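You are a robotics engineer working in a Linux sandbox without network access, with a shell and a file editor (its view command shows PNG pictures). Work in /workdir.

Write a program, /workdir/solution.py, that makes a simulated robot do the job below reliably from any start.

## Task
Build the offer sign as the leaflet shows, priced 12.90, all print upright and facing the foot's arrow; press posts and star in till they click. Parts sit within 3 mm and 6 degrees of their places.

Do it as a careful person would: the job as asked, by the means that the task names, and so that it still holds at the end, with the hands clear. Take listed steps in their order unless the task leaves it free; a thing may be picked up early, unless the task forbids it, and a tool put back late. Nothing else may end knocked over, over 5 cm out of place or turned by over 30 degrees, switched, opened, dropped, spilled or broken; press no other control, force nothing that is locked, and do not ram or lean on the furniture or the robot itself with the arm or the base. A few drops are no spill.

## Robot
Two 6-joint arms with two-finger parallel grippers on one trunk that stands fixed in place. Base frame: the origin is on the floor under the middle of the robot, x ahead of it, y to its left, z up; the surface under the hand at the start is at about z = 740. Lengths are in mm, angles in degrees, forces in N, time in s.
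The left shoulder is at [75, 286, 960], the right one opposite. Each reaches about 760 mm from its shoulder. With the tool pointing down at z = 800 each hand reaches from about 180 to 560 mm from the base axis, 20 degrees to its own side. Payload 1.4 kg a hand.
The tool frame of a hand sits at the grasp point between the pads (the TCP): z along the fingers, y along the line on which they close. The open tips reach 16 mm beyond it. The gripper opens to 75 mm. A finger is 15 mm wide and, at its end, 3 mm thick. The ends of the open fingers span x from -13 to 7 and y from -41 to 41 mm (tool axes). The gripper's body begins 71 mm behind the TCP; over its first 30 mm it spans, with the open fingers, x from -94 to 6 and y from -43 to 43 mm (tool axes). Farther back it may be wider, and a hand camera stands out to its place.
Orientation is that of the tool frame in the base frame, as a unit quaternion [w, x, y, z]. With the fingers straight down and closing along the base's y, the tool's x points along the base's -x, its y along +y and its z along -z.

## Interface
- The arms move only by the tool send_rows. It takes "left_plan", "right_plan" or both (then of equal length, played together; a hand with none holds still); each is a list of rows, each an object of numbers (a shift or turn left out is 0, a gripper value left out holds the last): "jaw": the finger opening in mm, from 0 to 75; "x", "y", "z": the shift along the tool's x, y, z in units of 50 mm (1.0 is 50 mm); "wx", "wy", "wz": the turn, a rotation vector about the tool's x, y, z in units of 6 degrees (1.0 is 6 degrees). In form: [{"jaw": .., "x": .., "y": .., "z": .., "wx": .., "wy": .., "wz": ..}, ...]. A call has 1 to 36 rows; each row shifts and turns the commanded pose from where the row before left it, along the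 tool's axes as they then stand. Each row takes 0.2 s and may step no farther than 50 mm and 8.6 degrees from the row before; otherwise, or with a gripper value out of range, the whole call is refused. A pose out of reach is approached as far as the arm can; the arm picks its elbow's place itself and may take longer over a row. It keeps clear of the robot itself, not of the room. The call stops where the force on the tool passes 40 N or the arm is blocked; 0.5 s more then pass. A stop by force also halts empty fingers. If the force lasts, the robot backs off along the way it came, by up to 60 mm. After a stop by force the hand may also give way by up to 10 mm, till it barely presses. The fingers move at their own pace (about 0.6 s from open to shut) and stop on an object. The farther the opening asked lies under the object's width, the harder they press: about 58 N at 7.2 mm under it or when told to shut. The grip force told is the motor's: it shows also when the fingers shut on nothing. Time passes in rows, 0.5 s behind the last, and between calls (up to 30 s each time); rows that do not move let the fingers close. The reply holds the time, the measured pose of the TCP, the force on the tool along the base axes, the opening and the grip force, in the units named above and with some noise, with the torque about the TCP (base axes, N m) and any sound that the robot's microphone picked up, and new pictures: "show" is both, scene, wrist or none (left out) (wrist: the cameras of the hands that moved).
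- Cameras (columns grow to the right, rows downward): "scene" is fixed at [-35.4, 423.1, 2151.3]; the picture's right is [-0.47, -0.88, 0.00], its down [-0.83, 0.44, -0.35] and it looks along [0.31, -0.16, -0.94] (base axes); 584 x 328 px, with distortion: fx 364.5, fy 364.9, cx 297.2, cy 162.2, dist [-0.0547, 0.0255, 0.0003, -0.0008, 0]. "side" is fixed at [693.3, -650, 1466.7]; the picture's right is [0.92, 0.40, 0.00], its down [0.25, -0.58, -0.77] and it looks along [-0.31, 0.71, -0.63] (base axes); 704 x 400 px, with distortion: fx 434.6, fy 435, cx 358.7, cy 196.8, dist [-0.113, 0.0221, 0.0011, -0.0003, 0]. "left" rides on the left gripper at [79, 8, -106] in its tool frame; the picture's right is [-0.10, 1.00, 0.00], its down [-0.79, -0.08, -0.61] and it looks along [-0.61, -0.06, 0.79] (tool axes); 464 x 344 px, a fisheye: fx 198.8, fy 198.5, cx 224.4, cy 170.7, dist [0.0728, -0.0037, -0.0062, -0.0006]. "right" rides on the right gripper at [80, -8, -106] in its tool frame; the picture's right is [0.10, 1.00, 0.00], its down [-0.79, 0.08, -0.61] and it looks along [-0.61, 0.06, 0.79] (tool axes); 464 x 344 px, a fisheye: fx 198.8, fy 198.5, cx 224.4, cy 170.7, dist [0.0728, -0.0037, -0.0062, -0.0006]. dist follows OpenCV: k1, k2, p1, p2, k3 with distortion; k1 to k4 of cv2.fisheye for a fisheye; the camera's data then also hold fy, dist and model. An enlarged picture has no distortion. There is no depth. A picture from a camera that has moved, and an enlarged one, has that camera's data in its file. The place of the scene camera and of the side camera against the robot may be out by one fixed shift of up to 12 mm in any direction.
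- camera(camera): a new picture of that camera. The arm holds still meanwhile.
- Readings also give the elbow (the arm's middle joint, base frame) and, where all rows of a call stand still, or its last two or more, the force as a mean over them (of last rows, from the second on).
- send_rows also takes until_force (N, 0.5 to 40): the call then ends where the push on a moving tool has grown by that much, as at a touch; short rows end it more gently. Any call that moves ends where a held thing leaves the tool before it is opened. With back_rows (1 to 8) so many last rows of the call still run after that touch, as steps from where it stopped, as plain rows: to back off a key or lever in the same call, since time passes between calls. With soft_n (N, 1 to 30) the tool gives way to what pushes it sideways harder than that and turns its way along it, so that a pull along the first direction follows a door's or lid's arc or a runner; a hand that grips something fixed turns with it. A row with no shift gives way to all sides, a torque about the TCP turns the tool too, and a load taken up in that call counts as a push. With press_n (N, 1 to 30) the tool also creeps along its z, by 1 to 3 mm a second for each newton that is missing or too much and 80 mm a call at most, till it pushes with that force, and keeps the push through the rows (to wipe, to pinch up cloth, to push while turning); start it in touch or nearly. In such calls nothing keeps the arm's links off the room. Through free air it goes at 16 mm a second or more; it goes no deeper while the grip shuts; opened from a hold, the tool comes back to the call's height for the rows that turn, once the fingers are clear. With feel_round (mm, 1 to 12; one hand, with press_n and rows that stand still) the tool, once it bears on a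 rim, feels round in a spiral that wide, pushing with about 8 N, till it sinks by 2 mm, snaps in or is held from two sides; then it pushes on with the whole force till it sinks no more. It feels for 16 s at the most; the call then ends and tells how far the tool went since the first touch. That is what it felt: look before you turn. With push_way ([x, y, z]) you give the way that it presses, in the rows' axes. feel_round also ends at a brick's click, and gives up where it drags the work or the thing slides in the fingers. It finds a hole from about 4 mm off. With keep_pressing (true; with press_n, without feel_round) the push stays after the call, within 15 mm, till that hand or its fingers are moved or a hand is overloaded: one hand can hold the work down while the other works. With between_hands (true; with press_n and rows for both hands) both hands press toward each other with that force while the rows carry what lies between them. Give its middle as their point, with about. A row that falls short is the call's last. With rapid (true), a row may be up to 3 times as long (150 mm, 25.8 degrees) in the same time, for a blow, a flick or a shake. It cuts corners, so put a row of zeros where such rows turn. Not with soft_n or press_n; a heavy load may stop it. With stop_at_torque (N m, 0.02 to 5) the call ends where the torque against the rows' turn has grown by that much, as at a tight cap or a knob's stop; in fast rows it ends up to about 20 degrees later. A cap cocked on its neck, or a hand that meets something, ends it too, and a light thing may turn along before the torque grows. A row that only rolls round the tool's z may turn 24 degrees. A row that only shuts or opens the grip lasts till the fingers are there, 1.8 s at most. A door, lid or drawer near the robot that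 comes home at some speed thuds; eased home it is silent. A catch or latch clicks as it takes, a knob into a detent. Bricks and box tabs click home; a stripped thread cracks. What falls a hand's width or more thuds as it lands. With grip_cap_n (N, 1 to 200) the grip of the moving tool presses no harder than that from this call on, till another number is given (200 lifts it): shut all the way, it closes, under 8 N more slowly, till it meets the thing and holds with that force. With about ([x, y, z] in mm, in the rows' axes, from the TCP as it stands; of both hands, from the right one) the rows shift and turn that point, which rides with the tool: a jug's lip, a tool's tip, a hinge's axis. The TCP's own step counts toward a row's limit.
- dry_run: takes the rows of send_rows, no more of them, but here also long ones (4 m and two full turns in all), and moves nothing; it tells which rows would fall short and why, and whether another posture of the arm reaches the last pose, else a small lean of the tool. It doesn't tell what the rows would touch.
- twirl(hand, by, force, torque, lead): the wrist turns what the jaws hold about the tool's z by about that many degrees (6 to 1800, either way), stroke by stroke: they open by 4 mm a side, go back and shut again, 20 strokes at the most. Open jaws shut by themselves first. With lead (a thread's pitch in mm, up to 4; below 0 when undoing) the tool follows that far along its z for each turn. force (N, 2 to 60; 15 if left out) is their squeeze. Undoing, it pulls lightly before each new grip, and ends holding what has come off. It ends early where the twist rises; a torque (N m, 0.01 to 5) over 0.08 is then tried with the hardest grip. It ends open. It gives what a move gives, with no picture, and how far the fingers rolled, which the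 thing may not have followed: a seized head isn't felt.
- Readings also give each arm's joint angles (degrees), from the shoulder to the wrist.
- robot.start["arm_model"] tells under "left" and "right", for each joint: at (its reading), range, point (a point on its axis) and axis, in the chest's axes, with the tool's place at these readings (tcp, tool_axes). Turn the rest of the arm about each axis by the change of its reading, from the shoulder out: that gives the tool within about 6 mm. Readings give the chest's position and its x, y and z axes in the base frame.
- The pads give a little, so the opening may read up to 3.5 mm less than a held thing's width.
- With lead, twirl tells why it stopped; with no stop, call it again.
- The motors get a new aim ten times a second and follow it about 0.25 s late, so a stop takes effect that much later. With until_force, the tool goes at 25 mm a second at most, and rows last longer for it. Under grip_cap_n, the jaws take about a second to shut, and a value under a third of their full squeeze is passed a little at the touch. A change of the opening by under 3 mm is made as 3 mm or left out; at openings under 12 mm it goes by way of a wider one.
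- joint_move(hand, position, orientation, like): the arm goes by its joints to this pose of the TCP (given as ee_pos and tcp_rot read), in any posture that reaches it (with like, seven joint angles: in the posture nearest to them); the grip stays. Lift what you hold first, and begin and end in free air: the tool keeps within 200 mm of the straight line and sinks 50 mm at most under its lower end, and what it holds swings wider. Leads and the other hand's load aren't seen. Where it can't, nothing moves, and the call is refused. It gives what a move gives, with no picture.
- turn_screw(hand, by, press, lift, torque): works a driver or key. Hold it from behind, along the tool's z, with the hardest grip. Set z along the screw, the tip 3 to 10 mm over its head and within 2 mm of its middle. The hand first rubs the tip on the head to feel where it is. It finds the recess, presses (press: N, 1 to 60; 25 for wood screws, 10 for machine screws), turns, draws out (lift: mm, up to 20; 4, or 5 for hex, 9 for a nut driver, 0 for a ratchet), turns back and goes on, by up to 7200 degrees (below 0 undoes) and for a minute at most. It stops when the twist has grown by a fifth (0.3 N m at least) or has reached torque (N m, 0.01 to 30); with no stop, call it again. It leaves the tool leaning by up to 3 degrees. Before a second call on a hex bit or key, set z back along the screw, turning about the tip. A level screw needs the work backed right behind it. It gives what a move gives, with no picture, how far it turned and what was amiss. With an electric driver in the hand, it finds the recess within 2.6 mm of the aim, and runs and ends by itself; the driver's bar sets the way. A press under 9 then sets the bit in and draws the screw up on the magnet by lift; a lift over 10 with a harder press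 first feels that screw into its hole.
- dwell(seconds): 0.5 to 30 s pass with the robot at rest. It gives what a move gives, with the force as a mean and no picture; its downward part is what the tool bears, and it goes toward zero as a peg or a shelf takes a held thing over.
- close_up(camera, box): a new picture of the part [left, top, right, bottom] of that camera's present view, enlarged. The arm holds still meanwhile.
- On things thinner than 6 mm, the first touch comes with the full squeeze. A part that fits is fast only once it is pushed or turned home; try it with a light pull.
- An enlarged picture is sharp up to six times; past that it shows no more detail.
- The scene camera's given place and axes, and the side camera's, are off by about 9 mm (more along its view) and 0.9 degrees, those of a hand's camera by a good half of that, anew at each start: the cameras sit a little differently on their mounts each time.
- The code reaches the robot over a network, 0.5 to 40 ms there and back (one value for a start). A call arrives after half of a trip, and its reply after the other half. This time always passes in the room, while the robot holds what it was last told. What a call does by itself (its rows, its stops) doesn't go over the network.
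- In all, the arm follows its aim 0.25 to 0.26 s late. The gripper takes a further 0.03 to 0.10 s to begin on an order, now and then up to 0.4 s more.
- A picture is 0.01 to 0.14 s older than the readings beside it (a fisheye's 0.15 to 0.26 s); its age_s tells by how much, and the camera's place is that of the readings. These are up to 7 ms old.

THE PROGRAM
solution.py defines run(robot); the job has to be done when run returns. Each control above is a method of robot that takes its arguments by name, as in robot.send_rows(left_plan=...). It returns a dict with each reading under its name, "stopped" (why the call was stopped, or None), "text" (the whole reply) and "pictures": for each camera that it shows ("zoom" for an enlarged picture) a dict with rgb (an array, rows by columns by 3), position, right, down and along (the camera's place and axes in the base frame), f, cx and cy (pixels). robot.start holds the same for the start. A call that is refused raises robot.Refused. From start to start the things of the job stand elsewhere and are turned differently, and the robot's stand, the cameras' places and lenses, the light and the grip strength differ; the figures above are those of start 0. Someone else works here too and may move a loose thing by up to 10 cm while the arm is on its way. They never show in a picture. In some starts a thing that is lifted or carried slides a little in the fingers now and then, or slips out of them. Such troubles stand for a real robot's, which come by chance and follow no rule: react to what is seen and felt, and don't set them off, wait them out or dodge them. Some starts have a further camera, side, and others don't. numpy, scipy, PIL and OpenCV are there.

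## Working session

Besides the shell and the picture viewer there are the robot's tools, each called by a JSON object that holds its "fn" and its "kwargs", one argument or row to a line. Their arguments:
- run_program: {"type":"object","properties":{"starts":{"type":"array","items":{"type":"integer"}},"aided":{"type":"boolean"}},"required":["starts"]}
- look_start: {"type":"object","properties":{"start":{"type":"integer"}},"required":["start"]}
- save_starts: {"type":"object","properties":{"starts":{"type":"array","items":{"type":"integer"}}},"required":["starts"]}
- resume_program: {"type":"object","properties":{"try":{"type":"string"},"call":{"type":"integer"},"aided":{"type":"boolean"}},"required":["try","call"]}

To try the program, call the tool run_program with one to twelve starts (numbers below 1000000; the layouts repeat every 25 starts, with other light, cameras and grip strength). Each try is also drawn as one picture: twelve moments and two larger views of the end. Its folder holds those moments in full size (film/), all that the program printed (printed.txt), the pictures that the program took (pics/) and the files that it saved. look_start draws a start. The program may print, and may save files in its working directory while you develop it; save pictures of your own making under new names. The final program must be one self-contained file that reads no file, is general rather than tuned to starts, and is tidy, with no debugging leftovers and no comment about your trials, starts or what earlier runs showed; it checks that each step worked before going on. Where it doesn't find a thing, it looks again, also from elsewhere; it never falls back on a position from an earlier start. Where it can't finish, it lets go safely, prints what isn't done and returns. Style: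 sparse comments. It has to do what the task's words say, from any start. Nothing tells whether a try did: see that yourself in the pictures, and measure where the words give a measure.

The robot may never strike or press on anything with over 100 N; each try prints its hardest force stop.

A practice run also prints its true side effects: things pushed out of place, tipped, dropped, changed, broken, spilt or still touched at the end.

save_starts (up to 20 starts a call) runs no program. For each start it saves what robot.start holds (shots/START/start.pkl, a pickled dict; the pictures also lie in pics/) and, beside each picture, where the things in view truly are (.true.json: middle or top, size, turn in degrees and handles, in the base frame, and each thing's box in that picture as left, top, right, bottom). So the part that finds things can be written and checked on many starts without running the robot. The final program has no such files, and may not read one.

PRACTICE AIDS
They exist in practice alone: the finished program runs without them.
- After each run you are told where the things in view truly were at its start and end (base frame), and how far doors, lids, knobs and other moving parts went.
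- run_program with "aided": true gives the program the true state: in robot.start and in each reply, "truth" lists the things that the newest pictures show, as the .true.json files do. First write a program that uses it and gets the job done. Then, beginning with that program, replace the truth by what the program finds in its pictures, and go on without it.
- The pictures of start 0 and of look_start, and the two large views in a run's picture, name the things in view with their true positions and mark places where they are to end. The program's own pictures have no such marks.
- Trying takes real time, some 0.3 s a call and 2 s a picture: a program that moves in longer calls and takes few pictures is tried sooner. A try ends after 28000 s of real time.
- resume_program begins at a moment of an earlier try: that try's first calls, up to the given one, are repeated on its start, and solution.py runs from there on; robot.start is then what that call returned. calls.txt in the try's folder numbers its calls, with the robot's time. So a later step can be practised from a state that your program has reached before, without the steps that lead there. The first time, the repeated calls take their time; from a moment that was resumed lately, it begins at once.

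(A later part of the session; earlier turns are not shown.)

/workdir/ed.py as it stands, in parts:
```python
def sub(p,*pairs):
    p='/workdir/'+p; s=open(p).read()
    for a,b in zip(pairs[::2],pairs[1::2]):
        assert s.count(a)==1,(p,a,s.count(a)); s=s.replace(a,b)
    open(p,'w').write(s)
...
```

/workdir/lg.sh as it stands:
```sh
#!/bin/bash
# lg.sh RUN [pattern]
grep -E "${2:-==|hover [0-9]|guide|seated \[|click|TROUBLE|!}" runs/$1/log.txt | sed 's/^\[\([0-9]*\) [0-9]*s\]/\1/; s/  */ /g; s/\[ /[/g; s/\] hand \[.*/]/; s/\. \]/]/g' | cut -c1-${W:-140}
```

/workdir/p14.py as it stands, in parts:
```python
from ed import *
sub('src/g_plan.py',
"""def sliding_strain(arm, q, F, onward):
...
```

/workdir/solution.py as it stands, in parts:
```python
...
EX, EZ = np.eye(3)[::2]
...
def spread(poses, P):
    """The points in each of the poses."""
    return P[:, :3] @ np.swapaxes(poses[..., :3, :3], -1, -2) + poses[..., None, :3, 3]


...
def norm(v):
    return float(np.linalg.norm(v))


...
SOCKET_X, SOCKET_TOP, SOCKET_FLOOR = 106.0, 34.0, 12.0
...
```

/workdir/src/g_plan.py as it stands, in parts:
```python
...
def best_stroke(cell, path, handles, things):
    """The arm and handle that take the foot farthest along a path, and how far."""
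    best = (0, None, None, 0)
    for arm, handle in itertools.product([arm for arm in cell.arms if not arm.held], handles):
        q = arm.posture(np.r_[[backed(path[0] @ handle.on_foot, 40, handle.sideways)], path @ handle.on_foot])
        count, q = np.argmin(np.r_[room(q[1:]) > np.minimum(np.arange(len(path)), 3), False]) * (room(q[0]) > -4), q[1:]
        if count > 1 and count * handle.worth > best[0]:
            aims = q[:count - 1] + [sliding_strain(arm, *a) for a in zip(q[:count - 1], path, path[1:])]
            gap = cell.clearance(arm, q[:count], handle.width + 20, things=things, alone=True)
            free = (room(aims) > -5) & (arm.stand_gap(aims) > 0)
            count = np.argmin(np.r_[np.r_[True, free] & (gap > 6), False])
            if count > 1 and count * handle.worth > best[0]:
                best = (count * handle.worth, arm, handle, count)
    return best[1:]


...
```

{"fn": "run_program", "kwargs": {
  "starts": [338,313,38,0,2,6,12,20,4],
  "aided": true
}}

```text
start 338: the program ran to its end; ended at 306 s after 120 calls; force stops 0; side effects: none; picture: runs/071_start338/film.png
truly, at the start (base frame, mm): sign foot middle [397.0, 151.0, 757.0], turned 97.0 degrees; name slat middle [518.0, 458.0, 769.0], turned -81.0 degrees; header slat middle [573.0, 467.0, 769.0], turned -81.0 degrees; price cassette middle [349.0, 459.0, 778.0], turned -121.0 degrees; figure nine tile middle [465.0, -74.0, 780.0], turned -103.0 degrees; figure one tile middle [435.0, -210.0, 780.0], turned -103.0 degrees; figure zero tile middle [528.0, -87.0, 780.0], turned -103.0 degrees; figure two tile middle [512.0, -156.0, 780.0], turned -103.0 degrees; top rail middle [537.0, 154.0, 749.0], turned -72.0 degrees; sign post middle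 [688.0, -214.0, 846.0], turned -87.0 degrees; sign post middle [684.0, -134.0, 846.0], turned -87.0 degrees; sale star middle [464.0, 449.0, 788.0], turned -81.0 degrees; figure five tile middle [450.0, -142.0, 780.0], turned -103.0 degrees; tile block middle [481.0, -149.0, 751.0], turned -103.0 degrees; figure seven tile middle [497.0, -224.0, 780.0], turned -103.0 degrees; slat block middle [518.0, 458.0, 750.0], turned -81.0 degrees
truly, at the end (base frame, mm): sign foot middle [375.0, 58.0, 757.0], turned 165.0 degrees; name slat middle [518.0, 458.0, 769.0], turned -81.0 degrees; header slat middle [573.0, 467.0, 769.0], turned -81.0 degrees; price cassette middle [349.0, 459.0, 778.0], turned -121.0 degrees; figure nine tile middle [465.0, -74.0, 780.0], turned -103.0 degrees; figure one tile middle [435.0, -210.0, 780.0], turned -103.0 degrees; figure zero tile middle [528.0, -87.0, 780.0], turned -103.0 degrees; figure two tile middle [512.0, -156.0, 780.0], turned -103.0 degrees; top rail middle [577.0, 179.0, 749.0], turned -60.0 degrees; sign post middle [688.0, -214.0, 846.0], turned -87.0 degrees; sign post middle [684.0, -134.0, 846.0], turned -87.0 degrees; sale star middle [464.0, 449.0, 788.0], turned -81.0 degrees
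[114 264s] placed [379.2  59.  165.1]

start 313: the program ran to its end; ended at 303 s after 118 calls; force stops 0; side effects: none; picture: runs/071_start313/film.png
truly, at the start (base frame, mm): sign foot middle [397.0, 151.0, 757.0], turned 97.0 degrees; name slat middle [518.0, 458.0, 769.0], turned -81.0 degrees; header slat middle [573.0, 467.0, 769.0], turned -81.0 degrees; price cassette middle [349.0, 459.0, 778.0], turned -121.0 degrees; figure nine tile middle [465.0, -74.0, 780.0], turned -103.0 degrees; figure one tile middle [435.0, -210.0, 780.0], turned -103.0 degrees; figure zero tile middle [528.0, -87.0, 780.0], turned -103.0 degrees; figure two tile middle [512.0, -156.0, 780.0], turned -103.0 degrees; top rail middle [537.0, 154.0, 749.0], turned -72.0 degrees; sign post middle [688.0, -214.0, 846.0], turned -87.0 degrees; sign post middle [684.0, -134.0, 846.0], turned -87.0 degrees; sale star middle [464.0, 449.0, 788.0], turned -81.0 degrees; figure five tile middle [450.0, -142.0, 780.0], turned -103.0 degrees; tile block middle [481.0, -149.0, 751.0], turned -103.0 degrees; figure seven tile middle [497.0, -224.0, 780.0], turned -103.0 degrees; slat block middle [518.0, 458.0, 750.0], turned -81.0 degrees
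truly, at the end (base frame, mm): sign foot middle [382.0, 70.0, 757.0], turned 163.0 degrees; name slat middle [518.0, 458.0, 769.0], turned -81.0 degrees; header slat middle [573.0, 467.0, 769.0], turned -81.0 degrees; price cassette middle [349.0, 459.0, 778.0], turned -121.0 degrees; figure nine tile middle [465.0, -74.0, 780.0], turned -103.0 degrees; figure one tile middle [435.0, -210.0, 780.0], turned -103.0 degrees; figure zero tile middle [528.0, -87.0, 780.0], turned -103.0 degrees; figure two tile middle [512.0, -156.0, 780.0], turned -103.0 degrees; top rail middle [582.0, 176.0, 749.0], turned -60.0 degrees; sign post middle [688.0, -214.0, 846.0], turned -87.0 degrees; sign post middle [684.0, -134.0, 846.0], turned -87.0 degrees; sale star middle [464.0, 449.0, 788.0], turned -81.0 degrees
[112 261s] placed [381.2  74.4 163. ]

start 38: the program ran to its end; ended at 297 s after 113 calls; force stops 0; side effects: none; picture: runs/071_start38/film.png
truly, at the start (base frame, mm): sign foot middle [397.0, 151.0, 757.0], turned 97.0 degrees; name slat middle [518.0, 458.0, 769.0], turned -81.0 degrees; header slat middle [573.0, 467.0, 769.0], turned -81.0 degrees; price cassette middle [349.0, 459.0, 778.0], turned -121.0 degrees; figure nine tile middle [465.0, -74.0, 780.0], turned -103.0 degrees; figure one tile middle [435.0, -210.0, 780.0], turned -103.0 degrees; figure zero tile middle [528.0, -87.0, 780.0], turned -103.0 degrees; figure two tile middle [512.0, -156.0, 780.0], turned -103.0 degrees; top rail middle [537.0, 154.0, 749.0], turned -72.0 degrees; sign post middle [688.0, -214.0, 846.0], turned -87.0 degrees; sign post middle [684.0, -134.0, 846.0], turned -87.0 degrees; sale star middle [464.0, 449.0, 788.0], turned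 -81.0 degrees; figure five tile middle [450.0, -142.0, 780.0], turned -103.0 degrees; tile block middle [481.0, -149.0, 751.0], turned -103.0 degrees; figure seven tile middle [497.0, -224.0, 780.0], turned -103.0 degrees; slat block middle [518.0, 458.0, 750.0], turned -81.0 degrees
truly, at the end (base frame, mm): sign foot middle [382.0, 66.0, 757.0], turned 161.0 degrees; name slat middle [518.0, 458.0, 769.0], turned -81.0 degrees; header slat middle [573.0, 467.0, 769.0], turned -81.0 degrees; price cassette middle [349.0, 459.0, 778.0], turned -121.0 degrees; figure nine tile middle [465.0, -74.0, 780.0], turned -103.0 degrees; figure one tile middle [435.0, -210.0, 780.0], turned -103.0 degrees; figure zero tile middle [528.0, -87.0, 780.0], turned -103.0 degrees; figure two tile middle [512.0, -156.0, 780.0], turned -103.0 degrees; top rail middle [544.0, 179.0, 749.0], turned -60.0 degrees; sign post middle [688.0, -214.0, 846.0], turned -87.0 degrees; sign post middle [684.0, -134.0, 846.0], turned -87.0 degrees; sale star middle [464.0, 449.0, 788.0], turned -81.0 degrees
[107 254s] placed [379.   68.8 160.9]

start 0: the program ran to its end; ended at 338 s after 130 calls; force stops 0; side effects: none; picture: runs/071_start0/film.png
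truly, at the start (base frame, mm): sign foot middle [600.0, -85.0, 757.0], turned -161.0 degrees; name slat middle [457.0, 279.0, 769.0], turned -62.0 degrees; header slat middle [506.0, 306.0, 769.0], turned -62.0 degrees; price cassette middle [270.0, 434.0, 778.0], turned -92.0 degrees; figure nine tile middle [259.0, -129.0, 780.0], turned -76.0 degrees; figure one tile middle [293.0, -265.0, 780.0], turned -76.0 degrees; figure zero tile middle [321.0, -113.0, 780.0], turned -76.0 degrees; figure two tile middle [338.0, -181.0, 780.0], turned -76.0 degrees; top rail middle [384.0, 67.0, 749.0], turned -12.0 degrees; sign post middle [521.0, -327.0, 846.0], turned -121.0 degrees; sign post middle [563.0, -258.0, 846.0], turned -121.0 degrees; sale star middle [409.0, 253.0, 788.0], turned -62.0 degrees; figure five tile middle [276.0, -197.0, 780.0], turned -76.0 degrees; figure seven tile middle [355.0, -249.0, 780.0], turned -76.0 degrees; tile block middle [307.0, -189.0, 751.0], turned -76.0 degrees; post block middle [542.0, -292.0, 757.0], turned -121.0 degrees
truly, at the end (base frame, mm): sign foot middle [330.0, 51.0, 757.0], turned -156.0 degrees; name slat middle [457.0, 279.0, 769.0], turned -62.0 degrees; header slat middle [506.0, 306.0, 769.0], turned -62.0 degrees; price cassette middle [270.0, 434.0, 778.0], turned -92.0 degrees; figure nine tile middle [259.0, -129.0, 780.0], turned -76.0 degrees; figure one tile middle [293.0, -265.0, 780.0], turned -76.0 degrees; figure zero tile middle [321.0, -113.0, 780.0], turned -76.0 degrees; figure two tile middle [338.0, -181.0, 780.0], turned -76.0 degrees; top rail middle [412.0, 542.0, 749.0], turned 60.0 degrees; sign post middle [521.0, -327.0, 846.0], turned -121.0 degrees; sign post middle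 [563.0, -258.0, 846.0], turned -121.0 degrees; sale star middle [409.0, 253.0, 788.0], turned -62.0 degrees; end cap middle [299.0, -632.0, 751.0], turned -178.0 degrees
[124 295s] placed [ 322.8   46.9 -155.8]

start 2: the program ran to its end; ended at 314 s after 124 calls; force stops 0; side effects: none; picture: runs/071_start2/film.png
truly, at the start (base frame, mm): sign foot middle [467.0, 113.0, 757.0], turned 90.0 degrees; name slat middle [504.0, 426.0, 769.0], turned -100.0 degrees; header slat middle [558.0, 416.0, 769.0], turned -100.0 degrees; price cassette middle [357.0, 371.0, 778.0], turned -90.0 degrees; figure nine tile middle [443.0, -175.0, 780.0], turned -77.0 degrees; figure one tile middle [475.0, -311.0, 780.0], turned -77.0 degrees; figure zero tile middle [505.0, -160.0, 780.0], turned -77.0 degrees; figure two tile middle [521.0, -228.0, 780.0], turned -77.0 degrees; top rail middle [331.0, 98.0, 749.0], turned 79.0 degrees; sign post middle [669.0, -281.0, 846.0], turned -89.0 degrees; sign post middle [668.0, -201.0, 846.0], turned -89.0 degrees; sale star middle [449.0, 435.0, 788.0], turned -100.0 degrees; end cap middle [349.0, -632.0, 751.0], turned -178.0 degrees; end cap middle [409.0, -632.0, 751.0], turned -178.0 degrees; figure five tile middle [459.0, -243.0, 780.0], turned -77.0 degrees; figure seven tile middle [537.0, -296.0, 780.0], turned -77.0 degrees
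truly, at the end (base frame, mm): sign foot middle [362.0, 51.0, 757.0], turned 131.0 degrees; name slat middle [504.0, 426.0, 769.0], turned -100.0 degrees; header slat middle [558.0, 416.0, 769.0], turned -100.0 degrees; price cassette middle [357.0, 371.0, 778.0], turned -90.0 degrees; figure nine tile middle [443.0, -175.0, 780.0], turned -77.0 degrees; figure one tile middle [475.0, -311.0, 780.0], turned -77.0 degrees; figure zero tile middle [505.0, -160.0, 780.0], turned -77.0 degrees; figure two tile middle [521.0, -228.0, 780.0], turned -77.0 degrees; top rail middle [360.0, -260.0, 749.0], turned 100.0 degrees; sign post middle [669.0, -281.0, 846.0], turned -89.0 degrees; sign post middle [668.0, -201.0, 846.0], turned -89.0 degrees; sale star middle [449.0, 435.0, 788.0], turned -100.0 degrees
[117 268s] placed [363.7  48.5 130.9]

start 6: the program ran to its end; ended at 234 s after 106 calls; force stops 0; side effects: none; picture: runs/071_start6/film.png
truly, at the start (base frame, mm): sign foot middle [546.0, -121.0, 757.0], turned 163.0 degrees; name slat middle [554.0, 270.0, 769.0], turned -94.0 degrees; header slat middle [609.0, 267.0, 769.0], turned -94.0 degrees; price cassette middle [436.0, 280.0, 778.0], turned -95.0 degrees; figure nine tile middle [425.0, -261.0, 780.0], turned -92.0 degrees; figure one tile middle [419.0, -401.0, 780.0], turned -92.0 degrees; figure zero tile middle [488.0, -264.0, 780.0], turned -92.0 degrees; figure two tile middle [485.0, -334.0, 780.0], turned -92.0 degrees; top rail middle [526.0, 63.0, 749.0], turned 8.0 degrees; sign post middle [643.0, -470.0, 846.0], turned -129.0 degrees; sign post middle [693.0, -408.0, 846.0], turned -129.0 degrees; sale star middle [499.0, 274.0, 788.0], turned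 -94.0 degrees; figure five tile middle [422.0, -331.0, 780.0], turned -92.0 degrees; figure seven tile middle [482.0, -404.0, 780.0], turned -92.0 degrees; slat block middle [554.0, 270.0, 750.0], turned -94.0 degrees; tile block middle [454.0, -332.0, 751.0], turned -92.0 degrees
truly, at the end (base frame, mm): sign foot middle [384.0, 8.0, 757.0], turned -98.0 degrees; name slat middle [554.0, 270.0, 769.0], turned -94.0 degrees; header slat middle [609.0, 267.0, 769.0], turned -94.0 degrees; price cassette middle [436.0, 280.0, 778.0], turned -95.0 degrees; figure nine tile middle [425.0, -261.0, 780.0], turned -92.0 degrees; figure one tile middle [419.0, -401.0, 780.0], turned -92.0 degrees; figure zero tile middle [488.0, -264.0, 780.0], turned -92.0 degrees; figure two tile middle [485.0, -334.0, 780.0], turned -92.0 degrees; top rail middle [559.0, 467.0, 749.0], turned 0.0 degrees; sign post middle [643.0, -470.0, 846.0], turned -129.0 degrees; sign post middle [693.0, -408.0, 846.0], turned -129.0 degrees; sale star middle [499.0, 274.0, 788.0], turned -94.0 degrees
[99 204s] placed [382.2   5.2 -98.5]

start 12: the program ran to its end; ended at 352 s after 144 calls; force stops 0; side effects: none; picture: runs/071_start12/film.png
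truly, at the start (base frame, mm): sign foot middle [723.0, -119.0, 757.0], turned 173.0 degrees; name slat middle [495.0, 272.0, 769.0], turned -85.0 degrees; header slat middle [550.0, 278.0, 769.0], turned -85.0 degrees; price cassette middle [376.0, 324.0, 778.0], turned -95.0 degrees; figure nine tile middle [385.0, -121.0, 780.0], turned -89.0 degrees; figure one tile middle [388.0, -261.0, 780.0], turned -89.0 degrees; figure zero tile middle [449.0, -120.0, 780.0], turned -89.0 degrees; figure two tile middle [450.0, -190.0, 780.0], turned -89.0 degrees; top rail middle [399.0, 44.0, 749.0], turned 173.0 degrees; sign post middle [590.0, -434.0, 846.0], turned -64.0 degrees; sign post middle [555.0, -362.0, 846.0], turned -64.0 degrees; sale star middle [441.0, 267.0, 788.0], turned -85.0 degrees; figure five tile middle [386.0, -191.0, 780.0], turned -89.0 degrees; tile block middle [418.0, -191.0, 751.0], turned -89.0 degrees; figure seven tile middle [452.0, -260.0, 780.0], turned -89.0 degrees; slat block middle [495.0, 272.0, 750.0], turned -85.0 degrees
truly, at the end (base frame, mm): sign foot middle [399.0, 58.0, 757.0], turned 156.0 degrees; name slat middle [495.0, 272.0, 769.0], turned -85.0 degrees; header slat middle [550.0, 278.0, 769.0], turned -85.0 degrees; price cassette middle [376.0, 324.0, 778.0], turned -95.0 degrees; figure nine tile middle [385.0, -121.0, 780.0], turned -89.0 degrees; figure one tile middle [388.0, -261.0, 780.0], turned -89.0 degrees; figure zero tile middle [449.0, -120.0, 780.0], turned -89.0 degrees; figure two tile middle [450.0, -190.0, 780.0], turned -89.0 degrees; top rail middle [450.0, 501.0, 749.0], turned -180.0 degrees; sign post middle [590.0, -434.0, 846.0], turned -64.0 degrees; sign post middle [555.0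, -362.0, 846.0], turned -64.0 degrees; sale star middle [441.0, 267.0, 788.0], turned -85.0 degrees
[138 310s] placed [406.5  57.5 155.9]

start 20: the program ran to its end; ended at 282 s after 115 calls; force stops 0; side effects: none; picture: runs/071_start20/film.png
truly, at the start (base frame, mm): sign foot middle [624.0, -78.0, 757.0], turned 177.0 degrees; name slat middle [385.0, 441.0, 769.0], turned -88.0 degrees; header slat middle [440.0, 443.0, 769.0], turned -88.0 degrees; price cassette middle [236.0, 340.0, 778.0], turned -90.0 degrees; figure nine tile middle [293.0, -116.0, 780.0], turned -101.0 degrees; figure one tile middle [267.0, -253.0, 780.0], turned -101.0 degrees; figure zero tile middle [356.0, -128.0, 780.0], turned -101.0 degrees; figure two tile middle [343.0, -197.0, 780.0], turned -101.0 degrees; top rail middle [409.0, 117.0, 749.0], turned 117.0 degrees; sign post middle [581.0, -297.0, 846.0], turned -82.0 degrees; sign post middle [570.0, -218.0, 846.0], turned -82.0 degrees; sale star middle [330.0, 439.0, 788.0], turned -88.0 degrees; figure seven tile middle [329.0, -265.0, 780.0], turned -101.0 degrees; figure five tile middle [280.0, -184.0, 780.0], turned -101.0 degrees; tile block middle [311.0, -191.0, 751.0], turned -101.0 degrees; post block middle [576.0, -257.0, 757.0], turned -82.0 degrees
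truly, at the end (base frame, mm): sign foot middle [398.0, 41.0, 757.0], turned 154.0 degrees; name slat middle [385.0, 441.0, 769.0], turned -88.0 degrees; header slat middle [440.0, 443.0, 769.0], turned -88.0 degrees; price cassette middle [236.0, 340.0, 778.0], turned -90.0 degrees; figure nine tile middle [293.0, -116.0, 780.0], turned -101.0 degrees; figure one tile middle [267.0, -253.0, 780.0], turned -101.0 degrees; figure zero tile middle [356.0, -128.0, 780.0], turned -101.0 degrees; figure two tile middle [343.0, -197.0, 780.0], turned -101.0 degrees; top rail middle [479.0, 179.0, 749.0], turned 140.0 degrees; sign post middle [581.0, -297.0, 846.0], turned -82.0 degrees; sign post middle [570.0, -218.0, 846.0], turned -82.0 degrees; sale star middle [330.0, 439.0, 788.0], turned -88.0 degrees
[108 238s] placed [401.9  39.1 153.7]

start 4: the program ran to its end; ended at 359 s after 130 calls; force stops 0; side effects: none; picture: runs/071_start4/film.png
truly, at the start (base frame, mm): sign foot middle [549.0, 43.0, 757.0], turned 147.0 degrees; name slat middle [468.0, 427.0, 769.0], turned -79.0 degrees; header slat middle [522.0, 437.0, 769.0], turned -79.0 degrees; price cassette middle [287.0, 373.0, 778.0], turned -87.0 degrees; figure nine tile middle [423.0, -150.0, 780.0], turned -88.0 degrees; figure one tile middle [428.0, -290.0, 780.0], turned -88.0 degrees; figure zero tile middle [487.0, -147.0, 780.0], turned -88.0 degrees; figure two tile middle [490.0, -217.0, 780.0], turned -88.0 degrees; top rail middle [293.0, -24.0, 749.0], turned 81.0 degrees; sign post middle [662.0, -312.0, 846.0], turned -57.0 degrees; sign post middle [618.0, -244.0, 846.0], turned -57.0 degrees; sale star middle [414.0, 416.0, 788.0], turned -79.0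 degrees; end cap middle [349.0, -632.0, 751.0], turned -178.0 degrees; end cap middle [409.0, -632.0, 751.0], turned -178.0 degrees; figure seven tile middle [492.0, -287.0, 780.0], turned -88.0 degrees; figure five tile middle [426.0, -220.0, 780.0], turned -88.0 degrees
truly, at the end (base frame, mm): sign foot middle [404.0, 56.0, 757.0], turned -179.0 degrees; name slat middle [468.0, 427.0, 769.0], turned -79.0 degrees; header slat middle [522.0, 437.0, 769.0], turned -79.0 degrees; price cassette middle [287.0, 373.0, 778.0], turned -87.0 degrees; figure nine tile middle [423.0, -150.0, 780.0], turned -88.0 degrees; figure one tile middle [428.0, -290.0, 780.0], turned -88.0 degrees; figure zero tile middle [487.0, -147.0, 780.0], turned -88.0 degrees; figure two tile middle [490.0, -217.0, 780.0], turned -88.0 degrees; top rail middle [441.0, -397.0, 749.0], turned 0.0 degrees; sign post middle [662.0, -312.0, 846.0], turned -57.0 degrees; sign post middle [618.0, -244.0, 846.0], turned -57.0 degrees; sale star middle [414.0, 416.0, 788.0], turned -79.0 degrees
[123 316s] placed [ 401.1   52.3 -178.8]
```

```bash
cd /workdir; for s in 338 313 38 0 2 6 12 20 4; do echo "-- $s"; W=120 ./lg.sh 071_start$s "== tow|foot at|drag|TROUBLE|foot goal|!" | sed 's/ tilt.*open/ open/; s/np.float64//g; s/\] \[[0-9]*.0, [-0-9]*.0, 757.0\]/]/' ; done
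```

```text
-- 338
49 foot goal [382.5 67.5 170]
85 drag [373.5 66. 165.4] [382.5 67.5 170] open 7.7
91 foot at [390.7 100.9 142.6]
91 foot goal [382.5 67.5 170]
91 == tow [(-1, 'left', (-106.0), 10), (34, 'left', (106.0), 10)] of 10
104 drag [374. 54.8 164.7] [380.7 59.1 165.4] open 0.0
108 drag [379.2 59.7 165.4] [380.7 59.1 165.4] open 0.0
114 foot at [379.2 59. 165.1]
114 foot goal None
-- 313
49 foot goal [382.5 67.5 170]
88 drag [381.5 83.8 167.4] [382.5 67.5 170] open 7.6
94 foot at [408.3 126.8 135]
94 foot goal [382.5 67.5 160]
94 == tow [(10, 'left', (-106.0), 12), (57, 'left', (106.0), 12)] of 12
106 drag [380.6 72.7 162.9] [385.1 75.7 164.7] open -0.1
112 foot at [381.2 74.4 163]
112 foot goal None
-- 38
45 foot goal [382.5 67.5 170]
83 drag [378.7 71.9 166.7] [382.5 67.5 170] open 6.7
89 foot at [397.6 107.4 140.5]
89 foot goal [382.5 67.5 160]
89 == tow [(4, 'left', (-106.0), 9), (41, 'left', (106.0), 9)] of 9
101 drag [377.6 65.8 160.4] [383.5 70.4 161.6] open -0.1
107 foot at [379. 68.8 160.9]
107 foot goal None
-- 0
48 foot goal [330. 32.5 -150]
71 == tow [(163, 'right', (-100.0), 42), (219, 'right', (107.0), 36)] of 42
89 drag [366.7 -16. 170.8] [366.2 -16.9 171.3] open -0.1
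95 foot at [368.3 -18.3 170.2]
95 foot goal [330. 32.5 -150]
95 == tow [(64, 'left', (-103.0), 14), (9, 'left', (105.0), 13)] of 14
114 drag [319.8 47.8 -155.3] [325.7 40.7 -155] open -0.1
118 drag [323.2 45.5 -155.2] [325.7 40.7 -155] open -0.1
124 foot at [322.8 46.9 -155.8]
124 foot goal None
-- 2
45 foot goal [365. 50. 130.]
68 == tow [(28, 'left', (-103.0), 19), (100, 'left', (105.0), 19)] of 19
85 drag [373.9 54.9 137.8] [379.1 64.3 140.9] open 0.0
89 drag [374.8 56.6 138.3] [379.1 64.3 140.9] open 0.0
93 drag [374.9 57.2 138.4] [379.1 64.3 140.9] open 0.0
99 foot at [374.7 56.7 138]
99 foot goal [365. 50. 130.]
99 == tow [(12, 'left', (-106.0), 4), (0, 'left', (105.0), 4)] of 4
111 drag [362.2 47.1 131.1] [363.8 49. 130.9] open -0.2
117 foot at [363.7 48.5 130.9]
117 foot goal None
-- 6
46 foot goal [435. 15. -70.]
71 == tow [(143, 'right', (-101.0), 43), (-9, 'right', (107.0), 43)] of 43
89 drag [381.6 4.9 -98.8] [386.7 9.3 -96.5] open -0.2
93 drag [383.3 5.8 -98] [386.7 9.3 -96.5] open -0.2
99 foot at [382.2 5.2 -98.5]
99 foot goal None
-- 12
45 foot goal [400. 67.5 160]
70 == tow [(309, 'right', (110.0), 41)] of 50
86 ! send_rows None ["right hand out of reach, approached as far as the arm can: row 3 (row 3: the arm would meet the ro
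89 drag [476.5 6.1 157.3] [459.9 28.3 153.8] open 0.0
93 drag [460.4 24.1 158.4] [459.9 28.3 153.8] open 0.0
97 drag [460.4 23.3 158] [459.9 28.3 153.8] open 0.0
103 foot at [463.3 25.7 158.8]
103 foot goal [400. 67.5 160]
103 == tow [(66, 'left', (-102.0), 11), (67, 'left', (106.0), 11)] of 11
119 ! send_rows None ["left hand out of reach, approached as far as the arm can: row 9 (row 9: the arm would meet the ro
122 drag [410.9 52.6 155.9] [397. 60.1 155.7] open 0.0
124 ! send_rows None ["left hand out of reach, approached as far as the arm can: row 1 (row 1: the arm would meet the ro
127 drag [406.7 54.8 155.7] [397. 60.1 155.7] open 0.0
129 ! send_rows None ["left hand out of reach, approached as far as the arm can: row 1 (row 1: the arm would meet the ro
132 drag [404.9 56.3 155.8] [397. 60.1 155.7] open 0.0
138 foot at [406.5 57.5 155.9]
138 foot goal None
-- 20
62 foot goal [400. 32.5 150]
85 == tow [(249, 'right', (109.0), 34)] of 34
102 drag [400.7 39.4 154] [403.1 38.2 153.5] open -0.1
108 foot at [401.9 39.1 153.7]
108 foot goal None
-- 4
46 foot goal [382.5 67.5 140]
70 == tow [(122, 'left', (-100.0), 22), (134, 'left', (106.0), 22)] of 22
75 TROUBLE the foot is not where it was 
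84 foot goal [400. 50. 180.]
84 == tow [(20, 'right', (-105.0), 12), (40, 'left', (106.0), 12)] of 12
95 drag [395.6 16.4 166.6] [397.6 27.7 167.8] open -0.1
99 drag [397.4 23.8 168] [397.6 27.7 167.8] open -0.1
105 foot at [397.4 23. 167.5]
105 foot goal [400. 50. 180.]
105 == tow [(26, 'left', (-106.0), 6), (1, 'left', (106.0), 6)] of 6
117 drag [402.2 54.8 -178.9] [400. 48.1 -178.9] open -0.1
123 foot at [401.1 52.3 -178.8]
123 foot goal None
```

```bash
cd /workdir && python3 - <<'EOF'
from ed import *
sub('src/g_plan.py','''    """The arm and handle that take the foot farthest along a path, and how far."""
    best = (0, None, None, 0)
    for arm, handle in itertools.product([arm for arm in cell.arms if not arm.held], handles):
''','''    """The arm and handle that take the foot farthest along a path, and how far; the end that moves most is preferred."""
    best = (0, None, None, 0)
    moved = np.linalg.norm(np.diff(spread(path, np.outer((-SOCKET_X, SOCKET_X), EX)), axis=0), axis=-1).sum(0) + 1
    for arm, handle in itertools.product([arm for arm in cell.arms if not arm.held], handles):
        worth = handle.worth * (0.9 + 0.1 * moved[int(handle.on_foot[0, 3] > 0)] / moved.max())
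''','''        if count > 1 and count * handle.worth > best[0]:
            aims''','''        if count > 1 and count * worth > best[0]:
            aims''','''            if count > 1 and count * handle.worth > best[0]:
                best = (count * handle.worth, arm, handle, count)
''','''            if count > 1 and count * worth > best[0]:
                best = (count * worth, arm, handle, count)
''')
EOF
python3 fin.py && cp solution.py v/solution_072.py && rm -rf src_072 && cp -r src src_072 && diff v/solution_067.py solution.py
```

```text
undefined set()
unused {'run'}
unused attrs {'data'}
candidates {'score'}
2865 lines, longest 146 over 140: 2
1826c1826
<     """The arm and handle that take the foot farthest along a path, and how far."""
---
>     """The arm and handle that take the foot farthest along a path, and how far; the end that moves most is preferred."""
1827a1828
>     moved = np.linalg.norm(np.diff(spread(path, np.outer((-SOCKET_X, SOCKET_X), EX)), axis=0), axis=-1).sum(0) + 1
1828a1830
>         worth = handle.worth * (0.9 + 0.1 * moved[int(handle.on_foot[0, 3] > 0)] / moved.max())
1831c1833
<         if count > 1 and count * handle.worth > best[0]:
---
>         if count > 1 and count * worth > best[0]:
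1836,1837c1838,1839
<             if count > 1 and count * handle.worth > best[0]:
<                 best = (count * handle.worth, arm, handle, count)
---
>             if count > 1 and count * worth > best[0]:
>                 best = (count * worth, arm, handle, count)
1849a1852,1876
> def towed(path, end):
>     """The foot's poses if only the socket at this end keeps to a path, and the other one trails."""
>     tail, places = apply(path[0], (-end, 0, 0))[:2], []
>     for lead in spread(path, end * EX[None])[:, 0, :2]:
>         x, y = np.sign(end) * (lead - tail) / norm(lead - tail)
>         tail = lead - 2 * end * np.array([x, y])
>         places.append(np.r_[(lead + tail) / 2, np.arctan2(y, x) / DEG])
>     return flats(np.array(places))
> 
> 
> def best_tow(cell, path, handles, things):
>     """The arm, handle and poses that bring the foot nearest to a path's end with no twist on the handle, or None."""
>     distances, options = ground(things + [STAND], cell.table, 50), []
>     for end in (-SOCKET_X, SOCKET_X):
>         poses = towed(path, end)
>         gap = ground_gaps(poses, FOOT, distances)
>         poses = poses[:np.argmin(np.r_[gap > min(gap[0] - 4, 8), False])]
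>         arm, handle, count = best_stroke(cell, poses, [h for h in handles if h.on_foot[0, 3] * end > 0], things)
>         if arm:
>             before, after = np.linalg.norm(spread(poses[[0, count - 1]], SOLE) - apply(path[-1], SOLE), axis=-1).mean(-1)
>             options.append((before - after, arm, handle, poses[:count]))
>     gain, *best = max(options, key=lambda option: option[0], default=(0,))
>     return best if gain > 6 else None
> 
> 
1994a2022
>         self.lagged = set()  # things that have turned in the fingers as they were slid
2228c2256,2260
<         self.look([arm], outline(*self.family(thing)), self.family(thing))
---
>         before, guesses = thing.local, []
>         self.look([arm], outline(*self.family(thing)), self.family(thing), guesses=guesses,
>                   doubt=lambda: guesses.extend(before @ turn(z=lag, about=pivot) for lag in range(-40, 41, 10)))
>         if abs(yaw_of(inv(before) @ thing.local)) > 5:
>             self.lagged.add(thing)
2243c2275
<             if effort(planar(thing.pose), planar(path[-1])) < 8:
---
>             if effort(planar(thing.pose), planar(path[-1])) < 8 or arm.opening > handle.width + 4:
2289c2321
<         for _ in range(7):
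---
>         for _ in range(10):
2300c2332,2333
<             self.drag(arm, handle, path[:count], FOOT_FRICTION)
---
>             tow = foot in self.lagged and best_tow(self, path, holds, things + loose)
>             self.drag(*(tow or (arm, handle, path[:count])), FOOT_FRICTION)
```

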